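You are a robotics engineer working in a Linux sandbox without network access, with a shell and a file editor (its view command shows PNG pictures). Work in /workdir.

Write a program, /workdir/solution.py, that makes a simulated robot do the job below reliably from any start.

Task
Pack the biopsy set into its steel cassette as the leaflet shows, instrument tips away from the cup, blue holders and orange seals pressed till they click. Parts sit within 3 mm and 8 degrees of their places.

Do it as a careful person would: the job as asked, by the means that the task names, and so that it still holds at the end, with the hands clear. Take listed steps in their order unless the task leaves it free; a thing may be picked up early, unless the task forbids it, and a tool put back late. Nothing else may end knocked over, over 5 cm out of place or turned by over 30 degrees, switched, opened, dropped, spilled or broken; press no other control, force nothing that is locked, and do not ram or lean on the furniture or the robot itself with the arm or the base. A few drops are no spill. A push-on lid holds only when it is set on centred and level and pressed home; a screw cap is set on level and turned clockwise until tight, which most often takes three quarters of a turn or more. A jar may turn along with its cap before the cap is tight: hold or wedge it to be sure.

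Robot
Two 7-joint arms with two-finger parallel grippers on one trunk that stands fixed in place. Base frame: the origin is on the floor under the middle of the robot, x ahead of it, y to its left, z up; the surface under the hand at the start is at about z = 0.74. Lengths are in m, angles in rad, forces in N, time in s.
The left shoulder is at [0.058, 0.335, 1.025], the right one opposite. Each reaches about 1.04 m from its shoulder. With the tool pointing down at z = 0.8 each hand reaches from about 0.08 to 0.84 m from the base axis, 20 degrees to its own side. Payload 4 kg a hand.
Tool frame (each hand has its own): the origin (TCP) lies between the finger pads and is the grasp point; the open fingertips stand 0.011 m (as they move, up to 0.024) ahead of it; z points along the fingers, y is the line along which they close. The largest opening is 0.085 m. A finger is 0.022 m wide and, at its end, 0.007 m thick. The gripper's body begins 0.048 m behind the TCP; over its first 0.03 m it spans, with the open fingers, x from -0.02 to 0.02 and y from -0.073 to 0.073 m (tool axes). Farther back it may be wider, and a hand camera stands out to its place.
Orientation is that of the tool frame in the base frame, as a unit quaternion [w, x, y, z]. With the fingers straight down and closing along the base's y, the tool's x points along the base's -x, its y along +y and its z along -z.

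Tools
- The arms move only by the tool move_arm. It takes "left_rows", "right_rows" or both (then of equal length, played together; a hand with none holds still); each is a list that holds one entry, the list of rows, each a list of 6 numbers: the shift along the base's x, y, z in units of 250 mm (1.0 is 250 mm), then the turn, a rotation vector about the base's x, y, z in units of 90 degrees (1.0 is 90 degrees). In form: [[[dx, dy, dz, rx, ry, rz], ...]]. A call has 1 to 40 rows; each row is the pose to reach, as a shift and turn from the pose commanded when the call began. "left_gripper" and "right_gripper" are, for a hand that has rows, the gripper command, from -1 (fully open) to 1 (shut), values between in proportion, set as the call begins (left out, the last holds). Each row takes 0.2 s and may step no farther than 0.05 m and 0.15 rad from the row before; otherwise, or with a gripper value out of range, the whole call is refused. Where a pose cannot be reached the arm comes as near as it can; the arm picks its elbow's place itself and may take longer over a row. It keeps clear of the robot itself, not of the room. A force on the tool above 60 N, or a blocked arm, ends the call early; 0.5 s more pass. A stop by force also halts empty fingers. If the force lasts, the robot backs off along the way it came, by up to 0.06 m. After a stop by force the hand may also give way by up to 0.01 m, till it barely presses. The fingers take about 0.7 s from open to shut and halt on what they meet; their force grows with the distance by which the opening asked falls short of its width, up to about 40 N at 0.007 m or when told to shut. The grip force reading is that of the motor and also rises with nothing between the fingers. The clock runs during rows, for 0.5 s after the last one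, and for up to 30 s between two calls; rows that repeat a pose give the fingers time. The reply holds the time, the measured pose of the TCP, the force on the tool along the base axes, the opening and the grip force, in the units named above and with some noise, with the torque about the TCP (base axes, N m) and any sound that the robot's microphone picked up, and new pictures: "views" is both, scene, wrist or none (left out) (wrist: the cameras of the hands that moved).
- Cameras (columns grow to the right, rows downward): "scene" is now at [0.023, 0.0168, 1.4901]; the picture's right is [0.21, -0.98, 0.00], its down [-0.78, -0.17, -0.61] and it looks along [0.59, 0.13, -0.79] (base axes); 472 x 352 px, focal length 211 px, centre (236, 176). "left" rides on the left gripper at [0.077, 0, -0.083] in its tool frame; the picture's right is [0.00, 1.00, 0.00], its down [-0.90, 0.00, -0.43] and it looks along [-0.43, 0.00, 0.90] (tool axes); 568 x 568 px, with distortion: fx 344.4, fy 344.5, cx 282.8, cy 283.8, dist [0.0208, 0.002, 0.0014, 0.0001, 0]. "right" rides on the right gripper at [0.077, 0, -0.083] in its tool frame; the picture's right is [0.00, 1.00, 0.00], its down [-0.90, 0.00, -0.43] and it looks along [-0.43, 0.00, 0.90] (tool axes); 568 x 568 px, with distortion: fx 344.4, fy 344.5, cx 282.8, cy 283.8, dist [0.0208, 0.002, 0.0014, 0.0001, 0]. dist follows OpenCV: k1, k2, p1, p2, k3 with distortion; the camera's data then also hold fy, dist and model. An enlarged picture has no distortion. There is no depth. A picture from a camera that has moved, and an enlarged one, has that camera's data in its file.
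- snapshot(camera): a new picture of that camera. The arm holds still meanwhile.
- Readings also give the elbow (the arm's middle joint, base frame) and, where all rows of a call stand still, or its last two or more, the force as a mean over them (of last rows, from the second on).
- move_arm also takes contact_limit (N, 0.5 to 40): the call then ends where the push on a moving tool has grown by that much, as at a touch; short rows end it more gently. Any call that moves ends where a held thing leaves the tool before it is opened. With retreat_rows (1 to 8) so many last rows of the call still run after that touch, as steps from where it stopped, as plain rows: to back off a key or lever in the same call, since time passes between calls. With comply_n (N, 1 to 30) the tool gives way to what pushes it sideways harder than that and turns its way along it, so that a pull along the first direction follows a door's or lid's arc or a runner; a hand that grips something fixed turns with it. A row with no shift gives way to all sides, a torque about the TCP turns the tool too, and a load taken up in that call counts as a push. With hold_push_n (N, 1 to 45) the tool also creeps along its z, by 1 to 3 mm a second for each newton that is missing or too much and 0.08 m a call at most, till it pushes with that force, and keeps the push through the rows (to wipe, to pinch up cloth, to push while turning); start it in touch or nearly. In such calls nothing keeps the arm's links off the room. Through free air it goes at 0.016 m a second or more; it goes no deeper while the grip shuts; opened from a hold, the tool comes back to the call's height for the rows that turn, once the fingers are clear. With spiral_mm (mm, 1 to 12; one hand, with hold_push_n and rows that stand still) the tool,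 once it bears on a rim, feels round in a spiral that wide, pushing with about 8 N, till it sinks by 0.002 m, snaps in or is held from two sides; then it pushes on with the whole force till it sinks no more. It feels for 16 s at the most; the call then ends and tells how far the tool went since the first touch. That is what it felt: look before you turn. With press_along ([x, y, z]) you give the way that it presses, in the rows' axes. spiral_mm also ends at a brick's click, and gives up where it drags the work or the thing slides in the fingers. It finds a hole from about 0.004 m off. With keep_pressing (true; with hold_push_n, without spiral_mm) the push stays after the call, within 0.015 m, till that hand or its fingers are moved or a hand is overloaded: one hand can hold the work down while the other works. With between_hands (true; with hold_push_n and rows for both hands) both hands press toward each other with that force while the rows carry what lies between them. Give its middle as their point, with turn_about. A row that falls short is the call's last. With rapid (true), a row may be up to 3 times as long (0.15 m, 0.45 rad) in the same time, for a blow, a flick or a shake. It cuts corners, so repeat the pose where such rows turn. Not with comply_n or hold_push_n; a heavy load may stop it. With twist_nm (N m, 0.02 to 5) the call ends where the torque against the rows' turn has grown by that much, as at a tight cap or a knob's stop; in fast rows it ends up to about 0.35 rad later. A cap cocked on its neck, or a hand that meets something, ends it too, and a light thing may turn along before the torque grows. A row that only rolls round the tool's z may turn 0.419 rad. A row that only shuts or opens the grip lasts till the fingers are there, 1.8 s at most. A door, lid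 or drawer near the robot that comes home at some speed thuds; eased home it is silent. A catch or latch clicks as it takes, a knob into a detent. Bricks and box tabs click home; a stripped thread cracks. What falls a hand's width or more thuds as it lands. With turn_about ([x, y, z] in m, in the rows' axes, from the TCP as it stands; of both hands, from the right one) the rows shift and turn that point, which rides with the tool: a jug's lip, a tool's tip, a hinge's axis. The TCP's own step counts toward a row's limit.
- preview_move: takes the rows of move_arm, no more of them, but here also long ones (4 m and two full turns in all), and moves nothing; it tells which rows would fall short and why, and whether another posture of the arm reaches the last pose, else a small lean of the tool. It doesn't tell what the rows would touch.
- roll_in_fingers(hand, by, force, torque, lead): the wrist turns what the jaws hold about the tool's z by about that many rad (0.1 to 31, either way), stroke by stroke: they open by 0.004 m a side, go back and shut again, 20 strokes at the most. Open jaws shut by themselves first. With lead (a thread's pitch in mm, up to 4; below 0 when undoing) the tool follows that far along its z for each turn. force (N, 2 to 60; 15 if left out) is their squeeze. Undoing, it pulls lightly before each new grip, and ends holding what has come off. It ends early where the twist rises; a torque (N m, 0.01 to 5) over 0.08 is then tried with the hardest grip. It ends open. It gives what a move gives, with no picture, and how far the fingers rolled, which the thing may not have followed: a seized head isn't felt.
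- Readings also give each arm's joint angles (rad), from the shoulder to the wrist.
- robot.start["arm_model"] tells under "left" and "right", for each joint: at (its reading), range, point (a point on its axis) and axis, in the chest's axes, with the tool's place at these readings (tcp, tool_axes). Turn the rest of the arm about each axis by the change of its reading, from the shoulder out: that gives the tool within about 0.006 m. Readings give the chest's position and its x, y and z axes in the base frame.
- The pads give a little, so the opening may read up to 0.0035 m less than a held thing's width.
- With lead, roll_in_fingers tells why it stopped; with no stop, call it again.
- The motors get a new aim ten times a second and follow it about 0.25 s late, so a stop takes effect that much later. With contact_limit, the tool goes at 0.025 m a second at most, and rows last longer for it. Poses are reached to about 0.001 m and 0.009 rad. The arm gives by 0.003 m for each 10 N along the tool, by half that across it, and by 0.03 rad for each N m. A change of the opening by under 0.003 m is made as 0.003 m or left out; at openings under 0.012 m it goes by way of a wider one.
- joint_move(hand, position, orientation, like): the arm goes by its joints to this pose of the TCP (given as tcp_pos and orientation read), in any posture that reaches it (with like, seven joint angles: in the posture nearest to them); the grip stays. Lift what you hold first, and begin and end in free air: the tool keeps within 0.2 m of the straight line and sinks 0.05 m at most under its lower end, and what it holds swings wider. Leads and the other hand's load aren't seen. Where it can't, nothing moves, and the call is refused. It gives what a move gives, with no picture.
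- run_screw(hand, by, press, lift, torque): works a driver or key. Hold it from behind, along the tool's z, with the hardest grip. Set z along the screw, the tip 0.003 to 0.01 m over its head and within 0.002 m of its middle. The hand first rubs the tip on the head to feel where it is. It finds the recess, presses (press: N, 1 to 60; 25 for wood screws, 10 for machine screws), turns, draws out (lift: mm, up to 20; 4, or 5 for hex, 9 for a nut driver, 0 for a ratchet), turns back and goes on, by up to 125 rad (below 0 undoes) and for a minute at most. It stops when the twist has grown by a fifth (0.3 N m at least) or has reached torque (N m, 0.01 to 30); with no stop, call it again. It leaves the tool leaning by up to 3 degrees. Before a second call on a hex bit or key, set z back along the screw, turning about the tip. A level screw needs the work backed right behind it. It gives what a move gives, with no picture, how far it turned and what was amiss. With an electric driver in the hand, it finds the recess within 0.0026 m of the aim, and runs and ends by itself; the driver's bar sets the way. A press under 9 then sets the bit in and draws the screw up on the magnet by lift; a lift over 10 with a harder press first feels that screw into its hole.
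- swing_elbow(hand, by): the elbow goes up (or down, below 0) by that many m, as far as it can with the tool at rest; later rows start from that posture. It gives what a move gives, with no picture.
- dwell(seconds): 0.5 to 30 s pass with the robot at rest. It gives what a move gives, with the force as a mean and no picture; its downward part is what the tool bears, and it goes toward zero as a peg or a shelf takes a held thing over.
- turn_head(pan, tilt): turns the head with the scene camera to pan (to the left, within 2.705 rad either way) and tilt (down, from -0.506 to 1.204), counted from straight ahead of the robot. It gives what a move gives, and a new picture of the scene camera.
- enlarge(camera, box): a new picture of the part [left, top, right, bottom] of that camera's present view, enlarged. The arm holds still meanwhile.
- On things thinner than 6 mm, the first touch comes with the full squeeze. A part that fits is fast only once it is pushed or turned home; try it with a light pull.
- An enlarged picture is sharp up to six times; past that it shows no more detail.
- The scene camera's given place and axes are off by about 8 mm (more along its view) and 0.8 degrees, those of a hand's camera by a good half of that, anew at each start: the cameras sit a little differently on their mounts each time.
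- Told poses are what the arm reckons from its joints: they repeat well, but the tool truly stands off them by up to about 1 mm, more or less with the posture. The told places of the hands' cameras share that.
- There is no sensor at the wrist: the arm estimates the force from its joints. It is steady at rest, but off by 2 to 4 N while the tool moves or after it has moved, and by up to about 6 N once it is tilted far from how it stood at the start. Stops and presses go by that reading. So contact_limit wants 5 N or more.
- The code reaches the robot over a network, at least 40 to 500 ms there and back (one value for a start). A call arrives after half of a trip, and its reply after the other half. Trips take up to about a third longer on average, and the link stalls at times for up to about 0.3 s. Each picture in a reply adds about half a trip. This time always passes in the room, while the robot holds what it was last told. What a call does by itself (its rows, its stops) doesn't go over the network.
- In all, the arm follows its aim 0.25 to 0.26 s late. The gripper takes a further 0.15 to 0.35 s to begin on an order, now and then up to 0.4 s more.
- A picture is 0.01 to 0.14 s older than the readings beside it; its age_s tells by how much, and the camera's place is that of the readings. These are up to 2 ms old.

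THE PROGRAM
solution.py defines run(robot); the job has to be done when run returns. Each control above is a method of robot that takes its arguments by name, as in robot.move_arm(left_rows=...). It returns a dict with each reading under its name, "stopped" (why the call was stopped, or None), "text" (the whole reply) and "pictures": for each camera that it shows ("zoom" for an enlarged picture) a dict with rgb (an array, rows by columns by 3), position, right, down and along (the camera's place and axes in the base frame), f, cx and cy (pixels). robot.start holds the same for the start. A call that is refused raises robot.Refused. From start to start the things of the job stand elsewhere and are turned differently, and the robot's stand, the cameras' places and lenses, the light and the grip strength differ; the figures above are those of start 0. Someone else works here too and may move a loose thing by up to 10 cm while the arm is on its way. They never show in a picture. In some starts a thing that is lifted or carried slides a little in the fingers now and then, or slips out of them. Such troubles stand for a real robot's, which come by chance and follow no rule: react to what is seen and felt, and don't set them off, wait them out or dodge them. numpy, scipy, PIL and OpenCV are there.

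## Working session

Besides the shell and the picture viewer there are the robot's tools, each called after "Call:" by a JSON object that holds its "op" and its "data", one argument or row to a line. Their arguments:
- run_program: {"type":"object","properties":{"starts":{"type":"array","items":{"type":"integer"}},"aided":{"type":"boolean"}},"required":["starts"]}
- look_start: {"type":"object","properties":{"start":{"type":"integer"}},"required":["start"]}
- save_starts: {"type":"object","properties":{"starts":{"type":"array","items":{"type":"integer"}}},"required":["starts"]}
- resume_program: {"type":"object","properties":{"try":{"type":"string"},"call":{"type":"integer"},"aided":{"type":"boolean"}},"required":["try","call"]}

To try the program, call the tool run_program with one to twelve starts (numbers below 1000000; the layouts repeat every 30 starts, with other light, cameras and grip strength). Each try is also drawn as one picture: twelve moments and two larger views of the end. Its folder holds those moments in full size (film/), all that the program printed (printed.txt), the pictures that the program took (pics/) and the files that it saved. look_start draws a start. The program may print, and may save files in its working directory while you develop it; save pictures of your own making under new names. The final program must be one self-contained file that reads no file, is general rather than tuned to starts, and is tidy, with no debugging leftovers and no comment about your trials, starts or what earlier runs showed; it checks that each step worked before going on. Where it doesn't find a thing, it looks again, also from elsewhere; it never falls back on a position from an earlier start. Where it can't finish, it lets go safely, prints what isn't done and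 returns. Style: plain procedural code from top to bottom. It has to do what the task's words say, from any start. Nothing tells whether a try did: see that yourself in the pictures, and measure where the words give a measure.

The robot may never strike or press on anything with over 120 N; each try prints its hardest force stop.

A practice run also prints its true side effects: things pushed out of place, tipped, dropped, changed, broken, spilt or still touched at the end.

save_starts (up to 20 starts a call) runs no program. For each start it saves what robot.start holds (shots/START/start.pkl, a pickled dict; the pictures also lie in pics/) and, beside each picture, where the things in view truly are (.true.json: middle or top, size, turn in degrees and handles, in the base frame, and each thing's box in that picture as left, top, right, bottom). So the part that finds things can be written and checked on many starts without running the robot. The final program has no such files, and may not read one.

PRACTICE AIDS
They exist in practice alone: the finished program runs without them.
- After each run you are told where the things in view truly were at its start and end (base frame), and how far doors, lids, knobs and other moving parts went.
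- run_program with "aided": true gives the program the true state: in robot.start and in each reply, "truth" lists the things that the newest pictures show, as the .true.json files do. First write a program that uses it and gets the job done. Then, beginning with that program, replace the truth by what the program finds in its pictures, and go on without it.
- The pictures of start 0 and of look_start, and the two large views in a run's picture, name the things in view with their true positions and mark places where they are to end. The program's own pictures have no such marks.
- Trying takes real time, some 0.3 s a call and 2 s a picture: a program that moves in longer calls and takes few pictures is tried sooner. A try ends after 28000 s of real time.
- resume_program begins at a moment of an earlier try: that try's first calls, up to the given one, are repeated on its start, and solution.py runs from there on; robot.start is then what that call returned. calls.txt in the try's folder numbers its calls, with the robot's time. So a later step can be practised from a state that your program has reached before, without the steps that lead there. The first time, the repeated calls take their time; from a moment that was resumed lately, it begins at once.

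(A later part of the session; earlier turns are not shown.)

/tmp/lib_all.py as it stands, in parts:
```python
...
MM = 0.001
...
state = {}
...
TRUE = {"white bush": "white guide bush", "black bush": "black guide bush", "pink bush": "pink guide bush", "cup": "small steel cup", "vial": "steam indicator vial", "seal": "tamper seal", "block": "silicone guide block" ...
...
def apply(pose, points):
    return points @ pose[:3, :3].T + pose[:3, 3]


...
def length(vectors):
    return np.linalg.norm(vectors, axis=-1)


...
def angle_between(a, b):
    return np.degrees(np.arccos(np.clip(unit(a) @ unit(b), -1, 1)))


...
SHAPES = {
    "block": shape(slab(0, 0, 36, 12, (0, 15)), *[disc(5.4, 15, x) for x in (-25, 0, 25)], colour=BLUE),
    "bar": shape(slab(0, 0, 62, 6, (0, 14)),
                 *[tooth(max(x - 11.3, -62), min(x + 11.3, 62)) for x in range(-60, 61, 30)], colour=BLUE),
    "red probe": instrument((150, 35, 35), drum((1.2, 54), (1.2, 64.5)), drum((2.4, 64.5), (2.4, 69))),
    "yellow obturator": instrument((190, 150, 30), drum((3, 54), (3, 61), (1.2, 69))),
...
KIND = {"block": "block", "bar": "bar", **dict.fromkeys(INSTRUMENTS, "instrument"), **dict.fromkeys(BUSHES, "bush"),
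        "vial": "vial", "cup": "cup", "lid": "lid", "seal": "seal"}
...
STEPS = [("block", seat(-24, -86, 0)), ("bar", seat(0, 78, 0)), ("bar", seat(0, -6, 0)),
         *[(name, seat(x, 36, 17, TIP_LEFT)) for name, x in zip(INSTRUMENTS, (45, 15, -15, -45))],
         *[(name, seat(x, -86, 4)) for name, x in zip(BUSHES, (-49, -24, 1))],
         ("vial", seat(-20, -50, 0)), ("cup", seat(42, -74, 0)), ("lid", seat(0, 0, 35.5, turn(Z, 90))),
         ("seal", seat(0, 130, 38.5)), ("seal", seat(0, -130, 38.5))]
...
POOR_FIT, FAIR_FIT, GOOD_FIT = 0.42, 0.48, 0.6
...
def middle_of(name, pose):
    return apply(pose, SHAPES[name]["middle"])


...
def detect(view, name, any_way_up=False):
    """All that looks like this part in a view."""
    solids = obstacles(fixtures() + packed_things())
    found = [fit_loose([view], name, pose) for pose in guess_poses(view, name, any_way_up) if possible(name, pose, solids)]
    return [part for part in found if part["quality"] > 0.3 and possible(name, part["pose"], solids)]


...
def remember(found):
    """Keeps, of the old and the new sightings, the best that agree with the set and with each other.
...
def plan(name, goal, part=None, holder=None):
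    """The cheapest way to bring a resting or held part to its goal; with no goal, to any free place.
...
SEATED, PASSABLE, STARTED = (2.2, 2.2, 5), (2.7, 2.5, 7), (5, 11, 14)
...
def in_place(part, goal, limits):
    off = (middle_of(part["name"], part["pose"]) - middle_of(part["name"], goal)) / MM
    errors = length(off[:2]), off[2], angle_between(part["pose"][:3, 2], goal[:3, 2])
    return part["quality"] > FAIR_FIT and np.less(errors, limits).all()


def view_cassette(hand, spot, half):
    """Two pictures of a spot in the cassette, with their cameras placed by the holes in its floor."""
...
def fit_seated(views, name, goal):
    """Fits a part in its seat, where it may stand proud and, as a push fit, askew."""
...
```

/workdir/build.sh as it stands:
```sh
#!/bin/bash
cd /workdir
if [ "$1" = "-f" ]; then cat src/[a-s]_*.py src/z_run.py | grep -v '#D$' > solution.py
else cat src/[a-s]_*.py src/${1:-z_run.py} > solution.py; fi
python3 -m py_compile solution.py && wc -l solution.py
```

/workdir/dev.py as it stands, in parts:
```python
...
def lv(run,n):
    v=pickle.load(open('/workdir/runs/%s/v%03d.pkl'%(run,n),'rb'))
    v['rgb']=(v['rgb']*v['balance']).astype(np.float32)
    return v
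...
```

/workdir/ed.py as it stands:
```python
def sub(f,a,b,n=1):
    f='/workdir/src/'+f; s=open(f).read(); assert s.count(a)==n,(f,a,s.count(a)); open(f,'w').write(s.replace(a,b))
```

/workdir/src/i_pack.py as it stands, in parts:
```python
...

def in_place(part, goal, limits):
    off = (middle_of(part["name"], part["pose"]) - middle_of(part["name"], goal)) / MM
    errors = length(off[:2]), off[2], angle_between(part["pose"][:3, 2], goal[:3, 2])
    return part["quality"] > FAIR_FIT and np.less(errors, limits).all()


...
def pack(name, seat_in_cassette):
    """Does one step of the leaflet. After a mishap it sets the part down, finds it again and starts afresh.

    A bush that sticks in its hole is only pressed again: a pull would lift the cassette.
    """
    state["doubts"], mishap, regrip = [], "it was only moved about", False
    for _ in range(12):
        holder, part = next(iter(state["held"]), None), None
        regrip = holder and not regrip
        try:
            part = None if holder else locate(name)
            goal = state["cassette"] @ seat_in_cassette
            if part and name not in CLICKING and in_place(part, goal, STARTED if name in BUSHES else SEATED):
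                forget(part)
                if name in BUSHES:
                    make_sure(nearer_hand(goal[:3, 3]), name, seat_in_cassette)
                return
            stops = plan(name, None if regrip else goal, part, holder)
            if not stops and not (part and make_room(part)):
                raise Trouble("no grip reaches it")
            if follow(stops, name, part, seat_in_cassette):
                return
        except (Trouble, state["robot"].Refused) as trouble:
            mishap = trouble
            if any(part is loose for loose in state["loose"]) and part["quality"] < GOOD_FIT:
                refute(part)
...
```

```bash
cd /workdir && python3 - <<'E'
from ed import sub
sub('i_pack.py','''        regrip = holder and not regrip
''','''        carried = state["held"][holder]["name"] if holder else name
        regrip = holder and (carried != name or not regrip)
''')
sub('i_pack.py','stops = plan(name, None if regrip','stops = plan(carried, None if regrip')
E
grep -n "CHECK cup" runs/025_start*/log.txt | cut -c1-200; n=$(grep -n "CHECK cup" runs/025_start94/log.txt | head -1 | cut -d: -f1); sed -n "$((n-42)),$((n+3))p" runs/025_start94/log.txt | sed -e 's/, /,/g' -e 's/  */ /g' | cut -c1-220
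```

```text
runs/025_start11/log.txt:997:1472.7   159 CHECK cup 0.84 [-0.8, 0.0, -0.3] [0.2, -0.1, 0.0] TRUE est-true [-1.7, 0.9, 0.6] yaw -48.0 tilt 0 (est 0.2)
runs/025_start11/log.txt:1010:1479.4   160 CHECK cup 0.69 [-0.4, -0.2, -0.0] [-0.8, -1.8, -0.1] TRUE est-true [-1.4, 0.4, 0.9] yaw -48.0 tilt 0 (est 2.0)
runs/025_start75/log.txt:1203:2314.8   391 CHECK cup 0.86 [0.2, -0.1, -0.4] [0.1, 0.4, 0.1] TRUE est-true [-0.3, -0.9, 0.1] yaw -61.0 tilt 0 (est 0.4)
runs/025_start75/log.txt:1216:2323.3   392 CHECK cup 0.77 [0.3, -0.2, -0.2] [-0.2, -0.1, -0.0] TRUE est-true [-0.6, -0.7, 0.3] yaw -61.0 tilt 0 (est 0.2)
runs/025_start76/log.txt:1002:1565.9   198 CHECK cup 0.81 [0.5, -0.1, -0.3] [-0.1, 0.4, -0.1] TRUE est-true [-0.1, -0.1, 0.3] yaw -31.0 tilt 0 (est 0.4)
runs/025_start76/log.txt:1015:1573.4   199 CHECK cup 0.64 [0.6, -0.2, -0.4] [-0.4, -0.0, -0.2] TRUE est-true [-0.0, 0.0, 0.7] yaw -31.0 tilt 0 (est 0.4)
runs/025_start77/log.txt:1148:1771.5   157 CHECK cup 0.85 [-0.5, -0.1, -0.2] [0.9, 0.2, -0.0] TRUE est-true [-0.7, -0.6, 0.5] yaw -83.0 tilt 0 (est 0.9)
runs/025_start77/log.txt:1161:1778.7   158 CHECK cup 0.73 [-0.2, -0.4, -0.0] [-0.3, -1.0, 0.2] TRUE est-true [-0.6, -0.8, 0.6] yaw -83.0 tilt 0 (est 1.0)
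runs/025_start78/log.txt:1235:2219.9   386 CHECK cup 0.84 [0.6, 0.2, -0.4] [-0.0, 0.5, -0.0] TRUE est-true [0.1, -0.5, -1.7] yaw 93.0 tilt 0 (est 0.5)
runs/025_start78/log.txt:1249:2235.7   387 CHECK cup 0.72 [0.5, 0.2, -0.5] [-0.1, 0.6, 0.1] TRUE est-true [0.0, -1.8, -0.0] yaw 93.0 tilt 0 (est 0.6)
runs/025_start79/log.txt:1513:3179.6   712 CHECK cup 0.53 [-0.5, 0.9, 6.2] [0.8, -0.3, -0.2] TRUE est-true [-31.1, 266.8, 17.8] yaw -16.0 tilt 0 (est 0.9)
runs/025_start92/log.txt:825:1139.0   142 CHECK cup 0.85 [0.3, 0.5, -0.4] [0.3, 0.2, 0.0] TRUE est-true [0.4, -1.2, -0.3] yaw 8.0 tilt 0 (est 0.3)
runs/025_start92/log.txt:839:1153.0   143 CHECK cup 0.66 [0.3, 0.4, -0.5] [-0.2, 0.1, 0.2] TRUE est-true [-0.4, 0.0, -0.2] yaw 8.0 tilt 0 (est 0.2)
runs/025_start94/log.txt:1399:2537.6   536 CHECK cup 0.30 [-0.4, 0.3, 0.3] [-0.9, 0.1, 0.1] TRUE est-true [172.7, 287.7, 8.7] yaw 180.0 tilt 90 (est 0.9)
runs/025_start94/log.txt:2087:4139.4  1049 CHECK cup 0.44 [-0.6, 0.0, -0.3] [-0.6, 0.3, 0.0] TRUE est-true [-1.3, 0.0, -0.4] yaw -67.0 tilt 180 (est 0.6)
2469.1 525 examine cup 0.18/0 0.32/1 [441.9,238.5,806.7] [-13.6,93.9,-12.7] TRUE est-true [-129.1,550.5,47.5] yaw 180.0 tilt 90 (est 94.7)
2469.1 525 stock seal 0.95 [438,174,749]; seal 0.91 [434,-145,749]; lid 0.90 [552,50,767]
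2479.5 525 l [686.3,311.5,1015.4] [-0.2,-17.7,-2.5] err [-0.9,-1.0,-1.0] F [-3.1,1.2,0.9] w 0.0851 0.3 stops so far: 1
2480.9 525 photo 300 left
2484.0 525 l [688.7,563.2,1016.0] [3.0,-17.6,19.5] err [-0.9,-1.2,-0.4] F [-2.2,1.8,1.2] w 0.0851 0.1 stops so far: 1
2485.4 525 photo 301 left
2488.6 526 l [393.5,553.3,1015.9] [5.5,-17.4,32.6] err [-0.9,-1.1,-0.5] F [-2.8,2.3,2.4] w 0.0851 0.1 stops so far: 1
2490.0 526 photo 302 left
2492.9 526 l [387.3,312.0,1016.0] [-0.3,-17.5,-4.3] err [0.0,-1.9,-0.4] F [-1.6,1.8,0.9] w 0.0851 0.0 stops so far: 1
2494.3 526 photo 303 left
2494.3 527 stock seal 0.95 [438,174,749]; seal 0.91 [434,-145,749]; lid 0.90 [552,50,767]; cup 0.51 [737,353,758]
2494.3 528 stock seal 0.95 [438,174,749]; seal 0.91 [434,-145,749]; lid 0.90 [552,50,767]; cup 0.51 [737,353,758]
2494.3 529 stock seal 0.95 [438,174,749]; seal 0.91 [434,-145,749]; lid 0.90 [552,50,767]; cup 0.56 [553,750,758]
2494.3 531 stock seal 0.91 [434,-145,749]; lid 0.90 [552,50,767]; seal 0.90 [438,174,749]; cup 0.56 [553,750,758]
2502.1 531 l [359.3,519.2,1029.3] [-1.5,5.2,31.3] err [-0.7,-0.8,-0.7] F [-1.9,1.1,1.2] w 0.0851 0.1 stops so far: 1
2506.0 531 r [688.0,-216.5,1017.8] [1.5,-17.6,10.5] err [1.1,0.7,0.3] F [-0.2,-1.6,0.5] w 0.0847 0.1 stops so far: 1
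2507.4 531 photo 304 right
2510.4 531 r [689.0,-468.6,1018.2] [-1.7,-17.6,-12.1] err [1.1,-0.5,0.7] F [-1.5,-1.0,-1.0] w 0.0847 0.1 stops so far: 1
2511.8 531 photo 305 right
2515.0 531 r [390.9,-460.3,1018.3] [-3.1,-17.5,-21.1] err [0.5,0.7,0.8] F [0.8,-0.7,-0.3] w 0.0847 0.2 stops so far: 1
2516.4 531 photo 306 right
2519.2 531 r [389.0,-223.1,1018.1] [2.9,-17.7,18.3] err [0.6,0.8,0.6] F [0.5,-1.8,0.7] w 0.0847 0.1 stops so far: 1
2520.6 531 photo 307 right
2520.6 533 stock seal 0.91 [434,-145,749]; lid 0.90 [552,50,767]; seal 0.90 [438,174,749]; cup 0.56 [553,750,758]
2520.6 533 stock seal 0.91 [434,-145,749]; lid 0.90 [552,50,767]; seal 0.90 [438,174,749]; cup 0.56 [553,750,758]
2520.6 533 stock seal 0.91 [434,-145,749]; lid 0.90 [552,50,767]; seal 0.90 [438,174,749]; cup 0.56 [553,750,758]
2520.6 535 stock seal 0.90 [435,-144,749]; lid 0.90 [552,50,767]; seal 0.90 [438,174,749]; cup 0.56 [553,750,758]
2520.6 535 TROUBLE cup it is nowhere to be seen
2520.6 535 FAILED cup: it is nowhere to be seen
2527.6 535 r [360.6,-519.9,1030.7] [1.4,5.1,-31.8] err [0.6,0.1,0.7] F [-1.3,0.6,0.1] w 0.0847 0.0 stops so far: 1
2527.6 535 STEP review
2532.5 535 l [603.0,26.9,867.8] [-4.4,-17.2,-29.4] err [-0.6,-1.8,-1.0] F [-1.0,1.4,0.3] w 0.0851 0.0 stops so far: 1
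2533.9 535 photo 308 left
2536.1 535 l [705.2,125.9,868.0] [-2.7,-17.6,-18.0] err [-0.0,-0.5,-0.8] F [-2.0,2.2,1.2] w 0.0851 0.1 stops so far: 1
2537.6 535 photo 309 left
2537.6 535 cassette 92 91 [-0.23,-0.4,-0.28,-0.07]
2537.6 535 cassette 86 84 [0.23,0.09,0.3,-0.02]
2537.6 535 CHECK purple gauge 0.71 [0.7,-1.2,-0.5] [-0.0,0.5,-0.0] TRUE est-true [0.6,-0.3,-0.2] yaw -90.0 tilt 15 (est 90.0)
2537.6 535 CHECK green tamper 0.65 [-0.5,0.5,-1.1] [-0.0,-1.1,-0.1] TRUE est-true [0.4,-0.6,-0.7] yaw -90.0 tilt 45 (est 90.0)
2537.6 536 CHECK yellow obturator 0.70 [-0.0,-0.1,-0.6] [-0.2,0.8,0.2] TRUE est-true [-0.2,-0.3,-0.3] yaw -90.0 tilt 45 (est 90.2)
2537.6 536 CHECK red probe 0.63 [0.1,0.4,-1.3] [0.2,1.0,0.5] TRUE est-true [0.9,-0.8,-0.9] yaw -89.0 tilt 45 (est 89.8)
2537.6 536 CHECK vial 0.73 [0.3,-0.4,-1.2] [-0.2,0.3,0.0] TRUE est-true [0.3,-1.1,-0.8] yaw -12.0 tilt 0 (est 0.3)
2537.6 536 CHECK cup 0.30 [-0.4,0.3,0.3] [-0.9,0.1,0.1] TRUE est-true [172.7,287.7,8.7] yaw 180.0 tilt 90 (est 0.9)
2537.6 536 STEP cup
2543.2 536 l [359.0,518.9,1029.5] [-1.5,5.0,31.6] err [-1.0,-1.1,-0.5] F [-2.2,2.5,1.2] w 0.0851 0.1 stops so far: 1
2548.3 536 r [746.9,-98.4,884.4] [2.9,-17.6,18.4] err [0.9,0.9,0.2] F [-0.8,-1.3,-1.5] w 0.0847 0.1 stops so far: 1
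```

```bash
cd /workdir && cat > chk2.py <<'E'
from dev import *
import dev,re,os
out=[]
for R in sys.argv[1:]:
    R=os.path.basename(R); ph=[]
    for l in open('runs/%s/log.txt'%R):
        m=re.search(r'photo (\d+)',l)
        if m: ph.append(int(m.group(1)))
        m=re.search(r'CHECK cup (\d\.\d\d)',l)
        if m:
            name='cup'; V=[lv(R,n) for n in ph[-2:]]
            state.update(V[1]['state']); dev.look_twice=lambda *a:V; dev.note=lambda *w:None
            views=view_cassette('left',None,0); goal=state['cassette']@[s for s in STEPS if s[0]=='cup'][0][1]
            p=fit_seated(views,name,goal)
            out.append((round(float(p['quality']),2),float(m.group(1)),R,bool(in_place(p,goal,SEATED)),np.round((middle_of(name,p['pose'])-middle_of(name,goal))/MM,1).tolist(),round(angle_between(p['pose'][:3,2],Z))))
for o in sorted(out)[:16]: print(o)
print([o for o in out if not o[3]])
E
python3 chk2.py runs/02[345]_start*
```

```text
(0.39, 0.3, '025_start94', False, [-0.5, 0.1, 0.6], 1)
(0.46, 0.53, '025_start79', False, [-0.6, 1.0, -0.6], 1)
(0.48, 0.44, '025_start94', False, [-0.4, -0.3, -0.6], 1)
(0.63, 0.64, '025_start76', True, [0.4, -0.3, -0.4], 1)
(0.64, 0.65, '023_start43', True, [0.6, 0.2, 0.5], 2)
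(0.64, 0.65, '023_start48', True, [-0.0, -0.3, -0.2], 1)
(0.64, 0.66, '025_start92', True, [0.3, 0.3, -0.3], 1)
(0.64, 0.72, '023_start44', True, [-0.0, 0.5, -0.5], 0)
(0.66, 0.67, '024_start72', True, [0.6, 0.0, 0.5], 2)
(0.66, 0.7, '024_start43', True, [0.7, -0.2, 0.3], 1)
(0.66, 0.72, '023_start47', True, [0.3, 0.3, -0.4], 0)
(0.67, 0.66, '024_start40', True, [0.4, -0.0, 0.5], 2)
(0.67, 0.69, '025_start11', True, [-0.4, -0.2, -1.1], 2)
(0.67, 0.72, '025_start78', True, [0.3, 0.1, -0.5], 1)
(0.69, 0.66, '024_start63', True, [0.4, 0.2, 0.7], 3)
(0.69, 0.69, '024_start70', True, [0.7, 0.1, 0.9], 1)
[(0.46, 0.53, '025_start79', False, [-0.6, 1.0, -0.6], 1), (0.39, 0.3, '025_start94', False, [-0.5, 0.1, 0.6], 1), (0.48, 0.44, '025_start94', False, [-0.4, -0.3, -0.6], 1)]
```

```bash
cd /workdir && python3 - <<'E'
from ed import sub
sub('i_pack.py','''def in_place(part, goal, limits):
''','''def in_place(part, goal, limits):
    """Whether a part is seen well enough and near enough to its goal; the cup's empty ring looks much like it."""
''')
sub('i_pack.py','''part["quality"] > FAIR_FIT and''','''part["quality"] > FAIR_FIT + 0.07 * (part["name"] == "cup") and''')
E
cat > stk.py <<'E'
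import sys,re,os
os.environ['OMP_NUM_THREADS']='1'; os.environ['OPENBLAS_NUM_THREADS']='1'
import dev
from dev import *
from multiprocessing import Pool
cv2.setNumThreads(1)
def job(R):
    R=os.path.basename(R); ph=[]; cal=set()
    for l in open('runs/%s/log.txt'%R):
        m=re.search(r'photo (\d+) (\w+)',l)
        if m: ph.append((int(m.group(1)),m.group(2)))
        if ' board ' in l: break
    ns=[n for n,h in ph if h=='left'][-4:]+[n for n,h in ph if h=='right'][-4:]
    V=[lv(R,n) for n in ns]; state.clear(); state.update(lv(R,ns[-1]+1)['state']); state['loose']=[]; state['refuted']=[]
    truth={(t['name'],tuple(t['centre'])):t for v in V for t in v['state']['truth']}
    remember([p for v in V for name in KIND for p in detect(v,name)])
    bad=[];cup=0
    for p in state['loose']:
        c=SHAPES[p['name']]['corners']; c=apply(p['pose'],(c.max(0)+c.min(0))/2)
        d=min([length(c-t['centre']) for t in truth.values() if t['name']==TRUE[p['name']]]+[9])
        if d>0.015: bad.append((p['name'],round(float(p['quality']),2),round(d/MM)))
        if p['name']=='cup': cup=p['quality']
    return R,len(state['loose']),'cup %.2f'%cup,'min %.2f %s'%min((p['quality'],p['name']) for p in state['loose']),bad
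with Pool(2) as P:
    for r in P.imap(job,sys.argv[1:]): print(*r,flush=True)
E
time python3 stk.py runs/02[45]_start*
```

```text
024_start11 15 cup 0.58 min 0.49 green tamper []
024_start40 15 cup 0.69 min 0.57 white bush []
024_start41 15 cup 0.66 min 0.60 black bush []
024_start43 15 cup 0.68 min 0.60 green tamper []
024_start45 15 cup 0.72 min 0.65 green tamper []
024_start49 15 cup 0.94 min 0.60 green tamper []
024_start63 15 cup 0.97 min 0.57 green tamper []
024_start70 15 cup 0.73 min 0.60 white bush []
024_start71 15 cup 0.79 min 0.63 green tamper []
024_start72 15 cup 0.65 min 0.64 green tamper []
024_start73 15 cup 0.72 min 0.56 green tamper []
024_start74 15 cup 0.92 min 0.49 green tamper []
025_start11 15 cup 0.62 min 0.50 black bush []
025_start75 15 cup 0.46 min 0.46 cup []
025_start76 15 cup 0.72 min 0.60 green tamper []
025_start77 14 cup 0.77 min 0.63 green tamper []
025_start78 15 cup 0.49 min 0.49 cup []
025_start79 15 cup 0.95 min 0.57 green tamper []
025_start92 15 cup 0.65 min 0.58 green tamper []
025_start94 15 cup 0.74 min 0.64 green tamper []
real	5m12.125s
user	10m10.463s
sys	0m0.240s
```

```bash
cd /workdir && ./build.sh && rm -rf src_026 && cp -r src src_026
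```

```text
1729 solution.py
```

Call:
{"op": "run_program", "data": {
  "starts": [95,96,97,98,99,100,101,102,105,106,107,108],
  "aided": true
}}

```text
start 95: the program ran to its end; ended at 1210 s after 768 calls; force stops 0; side effects: none; picture: runs/026_start95/film.png
truly, at the start (base frame, m): ball probe middle [0.568, 0.154, 0.765], turned 180.0 degrees; blunt obturator middle [0.568, 0.222, 0.765], turned 180.0 degrees; tissue tamper middle [0.568, 0.12, 0.765], turned 180.0 degrees; depth gauge middle [0.567, 0.189, 0.765], turned -180.0 degrees; white guide bush middle [0.69, -0.337, 0.762], turned -84.0 degrees; black guide bush middle [0.66, -0.315, 0.762], turned -90.0 degrees; pink guide bush middle [0.669, -0.397, 0.754], turned 132.0 degrees; small steel cup middle [0.555, -0.423, 0.754], turned -179.0 degrees; steam indicator vial middle [0.451, -0.183, 0.756], turned -163.0 degrees; cassette lid middle [0.552, -0.05, 0.766], turned -90.0 degrees; notched silicone bar middle [0.628, 0.343, 0.746], turned -17.0 degrees; notched silicone bar middle [0.833, 0.28, 0.746], turned 102.0 degrees; silicone guide block middle [0.745, -0.305, 0.755], turned -90.0 degrees; tamper seal middle [0.692, -0.438, 0.748], turned -162.0 degrees; tamper seal middle [0.473, -0.357, 0.748], turned 148.0 degrees; biopsy set board middle [0.635, -0.05, 0.755], turned -90.0 degrees
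truly, at the end (base frame, m): ball probe middle [0.67, -0.006, 0.769], turned -90.0 degrees; blunt obturator middle [0.7, -0.006, 0.769], turned -90.0 degrees; tissue tamper middle [0.73, -0.006, 0.769], turned -90.0 degrees; depth gauge middle [0.76, -0.006, 0.769], turned -90.0 degrees; white guide bush middle [0.665, -0.135, 0.771], turned -71.0 degrees; black guide bush middle [0.69, -0.135, 0.771], turned -74.0 degrees; pink guide bush middle [0.716, -0.135, 0.771], turned 130.0 degrees; small steel cup middle [0.756, -0.123, 0.766], turned 151.0 degrees; steam indicator vial middle [0.694, -0.1, 0.768], turned -134.0 degrees; cassette lid middle [0.715, -0.049, 0.798], turned -90.0 degrees; notched silicone bar middle [0.715, 0.028, 0.764], turned 90.0 degrees; notched silicone bar middle [0.715, -0.056, 0.764], turned -90.0 degrees; silicone guide block middle [0.69, -0.135, 0.76], turned -90.0 degrees; tamper seal middle [0.714, -0.18, 0.8], turned -103.0 degrees
The set is packed and sealed.

start 96: the program ran to its end; ended at 1382 s after 740 calls; force stops 0; side effects: none; picture: runs/026_start96/film.png
truly, at the start (base frame, m): ball probe middle [0.468, 0.104, 0.765], turned 180.0 degrees; blunt obturator middle [0.468, 0.172, 0.765], turned 180.0 degrees; tissue tamper middle [0.468, 0.07, 0.765], turned 180.0 degrees; depth gauge middle [0.467, 0.139, 0.765], turned -180.0 degrees; white guide bush middle [0.56, -0.325, 0.762], turned -90.0 degrees; black guide bush middle [0.56, -0.365, 0.762], turned -90.0 degrees; pink guide bush middle [0.668, -0.459, 0.754], turned -77.0 degrees; small steel cup middle [0.443, -0.499, 0.754], turned -86.0 degrees; steam indicator vial middle [0.716, -0.221, 0.756], turned -80.0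 degrees; cassette lid middle [0.452, -0.1, 0.766], turned -90.0 degrees; notched silicone bar middle [0.659, 0.107, 0.754], turned -51.0 degrees; notched silicone bar middle [0.426, 0.284, 0.746], turned 26.0 degrees; silicone guide block middle [0.645, -0.355, 0.755], turned -90.0 degrees; tamper seal middle [0.342, -0.371, 0.749], turned -94.0 degrees; tamper seal middle [0.588, -0.469, 0.748], turned -125.0 degrees; biopsy set board middle [0.535, -0.1, 0.755], turned -90.0 degrees
truly, at the end (base frame, m): ball probe middle [0.571, -0.056, 0.769], turned -91.0 degrees; blunt obturator middle [0.601, -0.055, 0.769], turned -90.0 degrees; tissue tamper middle [0.631, -0.056, 0.769], turned -90.0 degrees; depth gauge middle [0.66, -0.056, 0.769], turned -90.0 degrees; white guide bush middle [0.566, -0.185, 0.771], turned -113.0 degrees; black guide bush middle [0.591, -0.185, 0.771], turned -52.0 degrees; pink guide bush middle [0.616, -0.185, 0.771], turned -54.0 degrees; small steel cup middle [0.657, -0.174, 0.766], turned 16.0 degrees; steam indicator vial middle [0.595, -0.149, 0.768], turned -94.0 degrees; cassette lid middle [0.615, -0.1, 0.798], turned -90.0 degrees; notched silicone bar middle [0.615, -0.106, 0.764], turned 90.0 degrees; notched silicone bar middle [0.615, -0.022, 0.764], turned 90.0 degrees; silicone guide block middle [0.591, -0.185, 0.76], turned -90.0 degrees; tamper seal middle [0.614, -0.23, 0.8], turned -164.0 degrees
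The set is packed and sealed.

start 97: the program ran to its end; ended at 1323 s after 755 calls; force stops 0; side effects: none; picture: runs/026_start97/film.png
truly, at the start (base frame, m): ball probe middle [0.568, 0.304, 0.765], turned 180.0 degrees; blunt obturator middle [0.568, 0.372, 0.765], turned 180.0 degrees; tissue tamper middle [0.568, 0.27, 0.765], turned 180.0 degrees; depth gauge middle [0.567, 0.339, 0.765], turned -180.0 degrees; white guide bush middle [0.66, -0.125, 0.762], turned -90.0 degrees; black guide bush middle [0.66, -0.165, 0.762], turned -90.0 degrees; pink guide bush middle [0.897, -0.194, 0.754], turned -115.0 degrees; small steel cup middle [0.789, -0.245, 0.754], turned 119.0 degrees; steam indicator vial middle [0.693, -0.294, 0.756], turned -24.0 degrees; cassette lid middle [0.552, 0.1, 0.766], turned -90.0 degrees; notched silicone bar middle [0.72, 0.418, 0.751], turned 90.0 degrees; notched silicone bar middle [0.725, 0.3, 0.759], turned -90.0 degrees; silicone guide block middle [0.745, -0.155, 0.755], turned -90.0 degrees; tamper seal middle [0.523, -0.177, 0.756], turned -159.0 degrees; tamper seal middle [0.71, -0.12, 0.756], turned 83.0 degrees; biopsy set board middle [0.635, 0.1, 0.755], turned -90.0 degrees
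truly, at the end (base frame, m): ball probe middle [0.67, 0.141, 0.769], turned -90.0 degrees; blunt obturator middle [0.699, 0.142, 0.769], turned -90.0 degrees; tissue tamper middle [0.73, 0.143, 0.769], turned -90.0 degrees; depth gauge middle [0.759, 0.143, 0.769], turned -90.0 degrees; white guide bush middle [0.666, 0.013, 0.771], turned -112.0 degrees; pink guide bush middle [0.716, 0.013, 0.771], turned -128.0 degrees; small steel cup middle [0.757, 0.025, 0.766], turned 134.0 degrees; steam indicator vial middle [0.695, 0.049, 0.768], turned 23.0 degrees; cassette lid middle [0.714, 0.099, 0.798], turned -90.0 degrees; notched silicone bar middle [0.715, 0.177, 0.764], turned -90.0 degrees; notched silicone bar middle [0.715, 0.093, 0.764], turned -90.0 degrees; silicone guide block middle [0.691, 0.013, 0.76], turned -90.0 degrees; tamper seal middle [0.715, -0.031, 0.8], turned -144.0 degrees
The set is packed and sealed.

start 98: the program ran to its end; ended at 1307 s after 712 calls; force stops 0; side effects: none; picture: runs/026_start98/film.png
truly, at the start (base frame, m): ball probe middle [0.568, 0.204, 0.765], turned 180.0 degrees; blunt obturator middle [0.568, 0.272, 0.765], turned 180.0 degrees; tissue tamper middle [0.568, 0.17, 0.765], turned 180.0 degrees; depth gauge middle [0.567, 0.239, 0.765], turned -180.0 degrees; white guide bush middle [0.66, -0.225, 0.762], turned -90.0 degrees; black guide bush middle [0.677, -0.286, 0.762], turned 125.0 degrees; pink guide bush middle [0.499, -0.32, 0.754], turned -31.0 degrees; small steel cup middle [0.709, -0.388, 0.754], turned 168.0 degrees; steam indicator vial middle [0.833, -0.303, 0.756], turned -50.0 degrees; cassette lid middle [0.552, 0.0, 0.766], turned -90.0 degrees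; notched silicone bar middle [0.751, 0.213, 0.754], turned -107.0 degrees; notched silicone bar middle [0.711, 0.37, 0.746], turned 25.0 degrees; silicone guide block middle [0.739, -0.231, 0.755], turned -94.0 degrees; tamper seal middle [0.447, -0.132, 0.748], turned 15.0 degrees; tamper seal middle [0.499, -0.277, 0.756], turned -155.0 degrees; biopsy set board middle [0.635, 0.0, 0.755], turned -90.0 degrees
truly, at the end (base frame, m): ball probe middle [0.671, 0.044, 0.769], turned -90.0 degrees; blunt obturator middle [0.701, 0.044, 0.769], turned -90.0 degrees; tissue tamper middle [0.73, 0.044, 0.769], turned -91.0 degrees; depth gauge middle [0.761, 0.043, 0.769], turned -90.0 degrees; white guide bush middle [0.666, -0.085, 0.772], turned -113.0 degrees; black guide bush middle [0.692, -0.085, 0.771], turned 128.0 degrees; pink guide bush middle [0.717, -0.086, 0.771], turned 38.0 degrees; small steel cup middle [0.758, -0.073, 0.766], turned -178.0 degrees; steam indicator vial middle [0.695, -0.049, 0.768], turned -34.0 degrees; cassette lid middle [0.716, 0.0, 0.798], turned -90.0 degrees; notched silicone bar middle [0.715, -0.006, 0.764], turned 90.0 degrees; notched silicone bar middle [0.716, 0.078, 0.764], turned 90.0 degrees; silicone guide block middle [0.691, -0.086, 0.76], turned -90.0 degrees; tamper seal middle [0.715, -0.13, 0.8], turned -15.0 degrees
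The set is packed and sealed.

start 99: the program ran to its end; ended at 1381 s after 795 calls; force stops 0; side effects: none; picture: runs/026_start99/film.png
truly, at the start (base frame, m): ball probe middle [0.568, 0.154, 0.765], turned 180.0 degrees; blunt obturator middle [0.568, 0.222, 0.765], turned 180.0 degrees; tissue tamper middle [0.568, 0.12, 0.765], turned 180.0 degrees; depth gauge middle [0.567, 0.189, 0.765], turned -180.0 degrees; white guide bush middle [0.66, -0.275, 0.762], turned -90.0 degrees; black guide bush middle [0.71, -0.358, 0.746], turned 179.0 degrees; pink guide bush middle [0.721, -0.253, 0.762], turned -134.0 degrees; small steel cup middle [0.635, -0.377, 0.754], turned 14.0 degrees; steam indicator vial middle [0.59, -0.318, 0.764], turned 150.0 degrees; cassette lid middle [0.552, -0.05, 0.766], turned -90.0 degrees; notched silicone bar middle [0.716, 0.231, 0.754], turned 99.0 degrees; notched silicone bar middle [0.517, 0.333, 0.746], turned 37.0 degrees; silicone guide block middle [0.745, -0.305, 0.755], turned -90.0 degrees; tamper seal middle [0.927, -0.269, 0.748], turned -123.0 degrees; biopsy set board middle [0.635, -0.05, 0.755], turned -90.0 degrees; instrument cassette middle [0.715, -0.05, 0.775], turned -90.0 degrees
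truly, at the end (base frame, m): ball probe middle [0.669, -0.008, 0.769], turned -90.0 degrees; blunt obturator middle [0.7, -0.007, 0.769], turned -90.0 degrees; tissue tamper middle [0.73, -0.007, 0.769], turned -90.0 degrees; depth gauge middle [0.76, -0.006, 0.769], turned -90.0 degrees; white guide bush middle [0.665, -0.137, 0.771], turned -68.0 degrees; black guide bush middle [0.69, -0.137, 0.771], turned 38.0 degrees; pink guide bush middle [0.715, -0.137, 0.771], turned -118.0 degrees; small steel cup middle [0.757, -0.125, 0.766], turned -1.0 degrees; steam indicator vial middle [0.694, -0.101, 0.768], turned 119.0 degrees; cassette lid middle [0.715, -0.051, 0.798], turned -90.0 degrees; notched silicone bar middle [0.715, 0.027, 0.764], turned -90.0 degrees; notched silicone bar middle [0.714, -0.057, 0.764], turned 90.0 degrees; silicone guide block middle [0.69, -0.137, 0.76], turned -90.0 degrees; tamper seal middle [0.714, -0.181, 0.8], turned -81.0 degrees
The set is packed and sealed.

start 100: the program ran to its end; ended at 1344 s after 750 calls; force stops 0; side effects: none; picture: runs/026_start100/film.png
truly, at the start (base frame, m): ball probe middle [0.568, 0.154, 0.765], turned 180.0 degrees; blunt obturator middle [0.568, 0.222, 0.765], turned 180.0 degrees; tissue tamper middle [0.568, 0.12, 0.765], turned 180.0 degrees; depth gauge middle [0.567, 0.189, 0.765], turned -180.0 degrees; white guide bush middle [0.67, -0.357, 0.746], turned 172.0 degrees; black guide bush middle [0.739, -0.349, 0.754], turned 119.0 degrees; pink guide bush middle [0.449, -0.098, 0.754], turned -158.0 degrees; small steel cup middle [0.554, -0.385, 0.754], turned -64.0 degrees; steam indicator vial middle [0.5, -0.375, 0.756], turned -141.0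 degrees; cassette lid middle [0.552, -0.05, 0.766], turned -90.0 degrees; notched silicone bar middle [0.794, 0.212, 0.754], turned -54.0 degrees; notched silicone bar middle [0.632, 0.283, 0.746], turned 104.0 degrees; silicone guide block middle [0.722, -0.273, 0.755], turned -36.0 degrees; tamper seal middle [0.785, -0.23, 0.756], turned 170.0 degrees; tamper seal middle [0.432, -0.209, 0.748], turned 27.0 degrees; biopsy set board middle [0.635, -0.05, 0.755], turned -90.0 degrees
truly, at the end (base frame, m): ball probe middle [0.67, -0.006, 0.769], turned -90.0 degrees; blunt obturator middle [0.701, -0.007, 0.769], turned -90.0 degrees; tissue tamper middle [0.73, -0.006, 0.769], turned -90.0 degrees; depth gauge middle [0.761, -0.006, 0.769], turned -91.0 degrees; white guide bush middle [0.666, -0.135, 0.771], turned -21.0 degrees; black guide bush middle [0.69, -0.135, 0.771], turned 128.0 degrees; pink guide bush middle [0.716, -0.135, 0.771], turned 127.0 degrees; small steel cup middle [0.757, -0.123, 0.766], turned -110.0 degrees; steam indicator vial middle [0.695, -0.099, 0.768], turned 175.0 degrees; cassette lid middle [0.715, -0.049, 0.798], turned -90.0 degrees; notched silicone bar middle [0.715, 0.028, 0.764], turned 90.0 degrees; notched silicone bar middle [0.715, -0.056, 0.764], turned 90.0 degrees; silicone guide block middle [0.691, -0.135, 0.76], turned -90.0 degrees; tamper seal middle [0.714, -0.18, 0.8], turned 132.0 degrees
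The set is packed and sealed.

start 101: the program ran to its end; ended at 1185 s after 726 calls; force stops 0; side effects: none; picture: runs/026_start101/film.png
truly, at the start (base frame, m): ball probe middle [0.518, 0.204, 0.765], turned 180.0 degrees; blunt obturator middle [0.518, 0.272, 0.765], turned 180.0 degrees; tissue tamper middle [0.518, 0.17, 0.765], turned 180.0 degrees; depth gauge middle [0.517, 0.239, 0.765], turned -180.0 degrees; white guide bush middle [0.699, -0.296, 0.754], turned -116.0 degrees; black guide bush middle [0.655, -0.307, 0.746], turned -13.0 degrees; pink guide bush middle [0.705, -0.171, 0.762], turned -41.0 degrees; small steel cup middle [0.581, -0.271, 0.762], turned -2.0 degrees; steam indicator vial middle [0.48, -0.323, 0.756], turned 107.0 degrees; cassette lid middle [0.502, 0.0, 0.766], turned -90.0 degrees; notched silicone bar middle [0.576, 0.394, 0.746], turned 118.0 degrees; notched silicone bar middle [0.393, 0.131, 0.746], turned -2.0 degrees; silicone guide block middle [0.695, -0.255, 0.755], turned -90.0 degrees; tamper seal middle [0.663, -0.33, 0.748], turned 91.0 degrees; tamper seal middle [0.792, -0.224, 0.748], turned -4.0 degrees; biopsy set board middle [0.585, 0.0, 0.755], turned -90.0 degrees
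truly, at the end (base frame, m): ball probe middle [0.619, 0.043, 0.769], turned -90.0 degrees; blunt obturator middle [0.65, 0.043, 0.769], turned -90.0 degrees; tissue tamper middle [0.679, 0.043, 0.769], turned -90.0 degrees; depth gauge middle [0.71, 0.043, 0.769], turned -90.0 degrees; white guide bush middle [0.615, -0.086, 0.771], turned -112.0 degrees; black guide bush middle [0.64, -0.086, 0.771], turned -8.0 degrees; pink guide bush middle [0.665, -0.087, 0.771], turned -53.0 degrees; small steel cup middle [0.706, -0.074, 0.766], turned -46.0 degrees; steam indicator vial middle [0.644, -0.05, 0.768], turned 49.0 degrees; cassette lid middle [0.664, -0.001, 0.798], turned -90.0 degrees; notched silicone bar middle [0.664, 0.077, 0.764], turned 90.0 degrees; notched silicone bar middle [0.664, -0.007, 0.764], turned 90.0 degrees; silicone guide block middle [0.64, -0.087, 0.76], turned -90.0 degrees; tamper seal middle [0.664, -0.131, 0.8], turned 24.0 degrees
The set is packed and sealed.

start 102: the program ran to its end; ended at 1281 s after 696 calls; force stops 0; side effects: none; picture: runs/026_start102/film.png
truly, at the start (base frame, m): ball probe middle [0.517, 0.104, 0.765], turned 180.0 degrees; blunt obturator middle [0.517, 0.172, 0.765], turned -180.0 degrees; tissue tamper middle [0.517, 0.07, 0.765], turned -180.0 degrees; depth gauge middle [0.517, 0.139, 0.765], turned 180.0 degrees; white guide bush middle [0.638, -0.324, 0.762], turned 105.0 degrees; black guide bush middle [0.619, -0.383, 0.762], turned 6.0 degrees; pink guide bush middle [0.398, -0.115, 0.754], turned 41.0 degrees; small steel cup middle [0.696, -0.406, 0.758], turned 116.0 degrees; steam indicator vial middle [0.48, -0.385, 0.764], turned -125.0 degrees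; cassette lid middle [0.502, -0.1, 0.766], turned -90.0 degrees; notched silicone bar middle [0.449, 0.254, 0.746], turned 62.0 degrees; notched silicone bar middle [0.704, 0.208, 0.752], turned 90.0 degrees; silicone guide block middle [0.695, -0.355, 0.755], turned -90.0 degrees; tamper seal middle [0.805, -0.392, 0.748], turned -107.0 degrees; tamper seal middle [0.5, -0.43, 0.748], turned -158.0 degrees; biopsy set board middle [0.585, -0.1, 0.755], turned -90.0 degrees
truly, at the end (base frame, m): ball probe middle [0.621, -0.056, 0.769], turned -90.0 degrees; blunt obturator middle [0.649, -0.055, 0.769], turned -90.0 degrees; tissue tamper middle [0.68, -0.056, 0.769], turned -90.0 degrees; depth gauge middle [0.71, -0.056, 0.769], turned -90.0 degrees; white guide bush middle [0.615, -0.186, 0.771], turned 112.0 degrees; black guide bush middle [0.64, -0.186, 0.771], turned 36.0 degrees; pink guide bush middle [0.665, -0.186, 0.771], turned -55.0 degrees; small steel cup middle [0.707, -0.174, 0.766], turned 160.0 degrees; steam indicator vial middle [0.645, -0.15, 0.768], turned -50.0 degrees; cassette lid middle [0.665, -0.1, 0.798], turned -90.0 degrees; notched silicone bar middle [0.665, -0.106, 0.764], turned 90.0 degrees; notched silicone bar middle [0.665, -0.022, 0.764], turned 90.0 degrees; silicone guide block middle [0.64, -0.186, 0.76], turned -90.0 degrees; tamper seal middle [0.664, -0.23, 0.8], turned -66.0 degrees
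The set is packed and sealed.

start 105: the program ran to its end; ended at 1235 s after 734 calls; force stops 0; side effects: none; picture: runs/026_start105/film.png
truly, at the start (base frame, m): ball probe middle [0.518, 0.204, 0.765], turned 180.0 degrees; blunt obturator middle [0.518, 0.272, 0.765], turned 180.0 degrees; tissue tamper middle [0.518, 0.17, 0.765], turned 180.0 degrees; depth gauge middle [0.517, 0.239, 0.765], turned -180.0 degrees; white guide bush middle [0.713, -0.339, 0.754], turned -69.0 degrees; black guide bush middle [0.674, -0.244, 0.762], turned -149.0 degrees; pink guide bush middle [0.781, -0.212, 0.746], turned -93.0 degrees; small steel cup middle [0.583, -0.383, 0.754], turned -42.0 degrees; steam indicator vial middle [0.485, -0.331, 0.756], turned 98.0 degrees; cassette lid middle [0.502, 0.0, 0.766], turned -90.0 degrees; notched silicone bar middle [0.707, 0.291, 0.754], turned 79.0 degrees; notched silicone bar middle [0.639, 0.408, 0.746], turned -119.0 degrees; silicone guide block middle [0.723, -0.274, 0.755], turned -17.0 degrees; tamper seal middle [0.427, -0.337, 0.748], turned -145.0 degrees; tamper seal middle [0.631, -0.167, 0.756], turned 58.0 degrees; biopsy set board middle [0.585, 0.0, 0.755], turned -90.0 degrees
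truly, at the end (base frame, m): ball probe middle [0.621, 0.045, 0.769], turned -90.0 degrees; blunt obturator middle [0.651, 0.044, 0.769], turned -90.0 degrees; tissue tamper middle [0.68, 0.044, 0.769], turned -90.0 degrees; depth gauge middle [0.711, 0.044, 0.769], turned -90.0 degrees; white guide bush middle [0.617, -0.086, 0.771], turned -68.0 degrees; black guide bush middle [0.642, -0.086, 0.771], turned -145.0 degrees; pink guide bush middle [0.667, -0.086, 0.771], turned 48.0 degrees; small steel cup middle [0.708, -0.073, 0.766], turned -71.0 degrees; cassette lid middle [0.665, 0.0, 0.798], turned -90.0 degrees; notched silicone bar middle [0.665, 0.078, 0.764], turned 90.0 degrees; notched silicone bar middle [0.666, -0.006, 0.764], turned 90.0 degrees; silicone guide block middle [0.642, -0.086, 0.76], turned -90.0 degrees; tamper seal middle [0.666, -0.13, 0.8], turned -126.0 degrees
The set is packed and sealed.

start 106: the program ran to its end; ended at 1353 s after 748 calls; force stops 0; side effects: none; picture: runs/026_start106/film.png
truly, at the start (base frame, m): ball probe middle [0.518, 0.254, 0.765], turned 180.0 degrees; blunt obturator middle [0.518, 0.322, 0.765], turned 180.0 degrees; tissue tamper middle [0.518, 0.22, 0.765], turned 180.0 degrees; depth gauge middle [0.517, 0.289, 0.765], turned -180.0 degrees; white guide bush middle [0.61, -0.175, 0.762], turned -90.0 degrees; black guide bush middle [0.61, -0.215, 0.762], turned -90.0 degrees; pink guide bush middle [0.396, -0.224, 0.754], turned -109.0 degrees; small steel cup middle [0.527, -0.309, 0.754], turned -82.0 degrees; steam indicator vial middle [0.599, -0.277, 0.756], turned 13.0 degrees; cassette lid middle [0.502, 0.05, 0.766], turned -90.0 degrees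; notched silicone bar middle [0.736, 0.332, 0.754], turned 85.0 degrees; notched silicone bar middle [0.608, 0.415, 0.746], turned 74.0 degrees; silicone guide block middle [0.695, -0.205, 0.755], turned -90.0 degrees; tamper seal middle [0.803, -0.201, 0.748], turned -63.0 degrees; tamper seal middle [0.802, -0.298, 0.748], turned -28.0 degrees; biopsy set board middle [0.585, 0.05, 0.755], turned -90.0 degrees
truly, at the end (base frame, m): ball probe middle [0.62, 0.095, 0.769], turned -90.0 degrees; blunt obturator middle [0.65, 0.093, 0.769], turned -90.0 degrees; tissue tamper middle [0.679, 0.093, 0.769], turned -90.0 degrees; depth gauge middle [0.71, 0.093, 0.769], turned -90.0 degrees; white guide bush middle [0.615, -0.035, 0.771], turned -112.0 degrees; black guide bush middle [0.64, -0.035, 0.771], turned -99.0 degrees; pink guide bush middle [0.665, -0.036, 0.771], turned -70.0 degrees; small steel cup middle [0.707, -0.023, 0.766], turned -11.0 degrees; steam indicator vial middle [0.644, 0.001, 0.768], turned 45.0 degrees; cassette lid middle [0.664, 0.051, 0.798], turned -90.0 degrees; notched silicone bar middle [0.665, 0.128, 0.764], turned 90.0 degrees; notched silicone bar middle [0.665, 0.044, 0.764], turned 90.0 degrees; silicone guide block middle [0.64, -0.036, 0.76], turned -90.0 degrees; tamper seal middle [0.664, -0.08, 0.8], turned -17.0 degrees
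The set is packed and sealed.

start 107: the program ran to its end; ended at 1369 s after 739 calls; force stops 0; side effects: none; picture: runs/026_start107/film.png
truly, at the start (base frame, m): ball probe middle [0.468, 0.204, 0.765], turned 180.0 degrees; blunt obturator middle [0.468, 0.272, 0.765], turned 180.0 degrees; tissue tamper middle [0.468, 0.17, 0.765], turned 180.0 degrees; depth gauge middle [0.467, 0.239, 0.765], turned -180.0 degrees; white guide bush middle [0.584, -0.229, 0.762], turned 77.0 degrees; black guide bush middle [0.56, -0.265, 0.762], turned -90.0 degrees; pink guide bush middle [0.642, -0.169, 0.762], turned -61.0 degrees; small steel cup middle [0.522, -0.378, 0.754], turned -37.0 degrees; steam indicator vial middle [0.348, -0.206, 0.756], turned -151.0 degrees; cassette lid middle [0.452, 0.0, 0.766], turned -90.0 degrees; notched silicone bar middle [0.658, 0.273, 0.754], turned -152.0 degrees; notched silicone bar middle [0.625, 0.2, 0.759], turned -90.0 degrees; silicone guide block middle [0.665, -0.285, 0.755], turned 6.0 degrees; tamper seal middle [0.392, -0.335, 0.748], turned -72.0 degrees; tamper seal middle [0.714, -0.304, 0.748], turned 49.0 degrees; biopsy set board middle [0.535, 0.0, 0.755], turned -90.0 degrees
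truly, at the end (base frame, m): ball probe middle [0.57, 0.043, 0.769], turned -90.0 degrees; blunt obturator middle [0.599, 0.043, 0.769], turned -90.0 degrees; tissue tamper middle [0.631, 0.044, 0.769], turned -90.0 degrees; depth gauge middle [0.659, 0.043, 0.769], turned -90.0 degrees; white guide bush middle [0.565, -0.086, 0.771], turned 67.0 degrees; black guide bush middle [0.59, -0.086, 0.771], turned -98.0 degrees; pink guide bush middle [0.616, -0.086, 0.771], turned -55.0 degrees; small steel cup middle [0.657, -0.074, 0.766], turned -86.0 degrees; steam indicator vial middle [0.595, -0.051, 0.768], turned -137.0 degrees; cassette lid middle [0.615, -0.001, 0.798], turned -90.0 degrees; notched silicone bar middle [0.615, 0.078, 0.764], turned 90.0 degrees; notched silicone bar middle [0.615, -0.006, 0.764], turned -90.0 degrees; silicone guide block middle [0.59, -0.086, 0.76], turned 90.0 degrees; tamper seal middle [0.614, -0.13, 0.8], turned 122.0 degrees
The set is packed and sealed.

start 108: the program ran to its end; ended at 1510 s after 798 calls; force stops 0; side effects: none; picture: runs/026_start108/film.png
truly, at the start (base frame, m): ball probe middle [0.618, 0.254, 0.765], turned 180.0 degrees; blunt obturator middle [0.618, 0.322, 0.765], turned 180.0 degrees; tissue tamper middle [0.618, 0.22, 0.765], turned 180.0 degrees; depth gauge middle [0.617, 0.289, 0.765], turned -180.0 degrees; white guide bush middle [0.749, -0.173, 0.762], turned 79.0 degrees; black guide bush middle [0.715, -0.249, 0.754], turned -70.0 degrees; pink guide bush middle [0.499, -0.223, 0.746], turned -103.0 degrees; small steel cup middle [0.503, -0.163, 0.759], turned 72.0 degrees; steam indicator vial middle [0.59, -0.193, 0.764], turned -145.0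 degrees; cassette lid middle [0.602, 0.05, 0.766], turned -90.0 degrees; notched silicone bar middle [0.79, 0.367, 0.751], turned 90.0 degrees; notched silicone bar middle [0.651, 0.447, 0.746], turned 163.0 degrees; silicone guide block middle [0.782, -0.216, 0.755], turned 2.0 degrees; tamper seal middle [0.498, 0.066, 0.748], turned 84.0 degrees; biopsy set board middle [0.685, 0.05, 0.755], turned -90.0 degrees; instrument cassette middle [0.765, 0.05, 0.775], turned -90.0 degrees
truly, at the end (base frame, m): ball probe middle [0.721, 0.094, 0.769], turned -90.0 degrees; blunt obturator middle [0.752, 0.095, 0.769], turned -90.0 degrees; tissue tamper middle [0.782, 0.095, 0.769], turned -90.0 degrees; depth gauge middle [0.812, 0.094, 0.769], turned -90.0 degrees; white guide bush middle [0.718, -0.035, 0.771], turned 67.0 degrees; black guide bush middle [0.742, -0.035, 0.771], turned -80.0 degrees; pink guide bush middle [0.767, -0.035, 0.771], turned 7.0 degrees; small steel cup middle [0.809, -0.023, 0.766], turned -41.0 degrees; steam indicator vial middle [0.747, 0.001, 0.768], turned -132.0 degrees; cassette lid middle [0.767, 0.051, 0.798], turned -90.0 degrees; notched silicone bar middle [0.766, 0.045, 0.764], turned 90.0 degrees; notched silicone bar middle [0.766, 0.129, 0.764], turned 90.0 degrees; silicone guide block middle [0.742, -0.035, 0.76], turned 90.0 degrees; tamper seal middle [0.766, -0.079, 0.8], turned -71.0 degrees; tamper seal middle [0.766, 0.181, 0.8], turned 70.0 degrees
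The set is packed and sealed.
```

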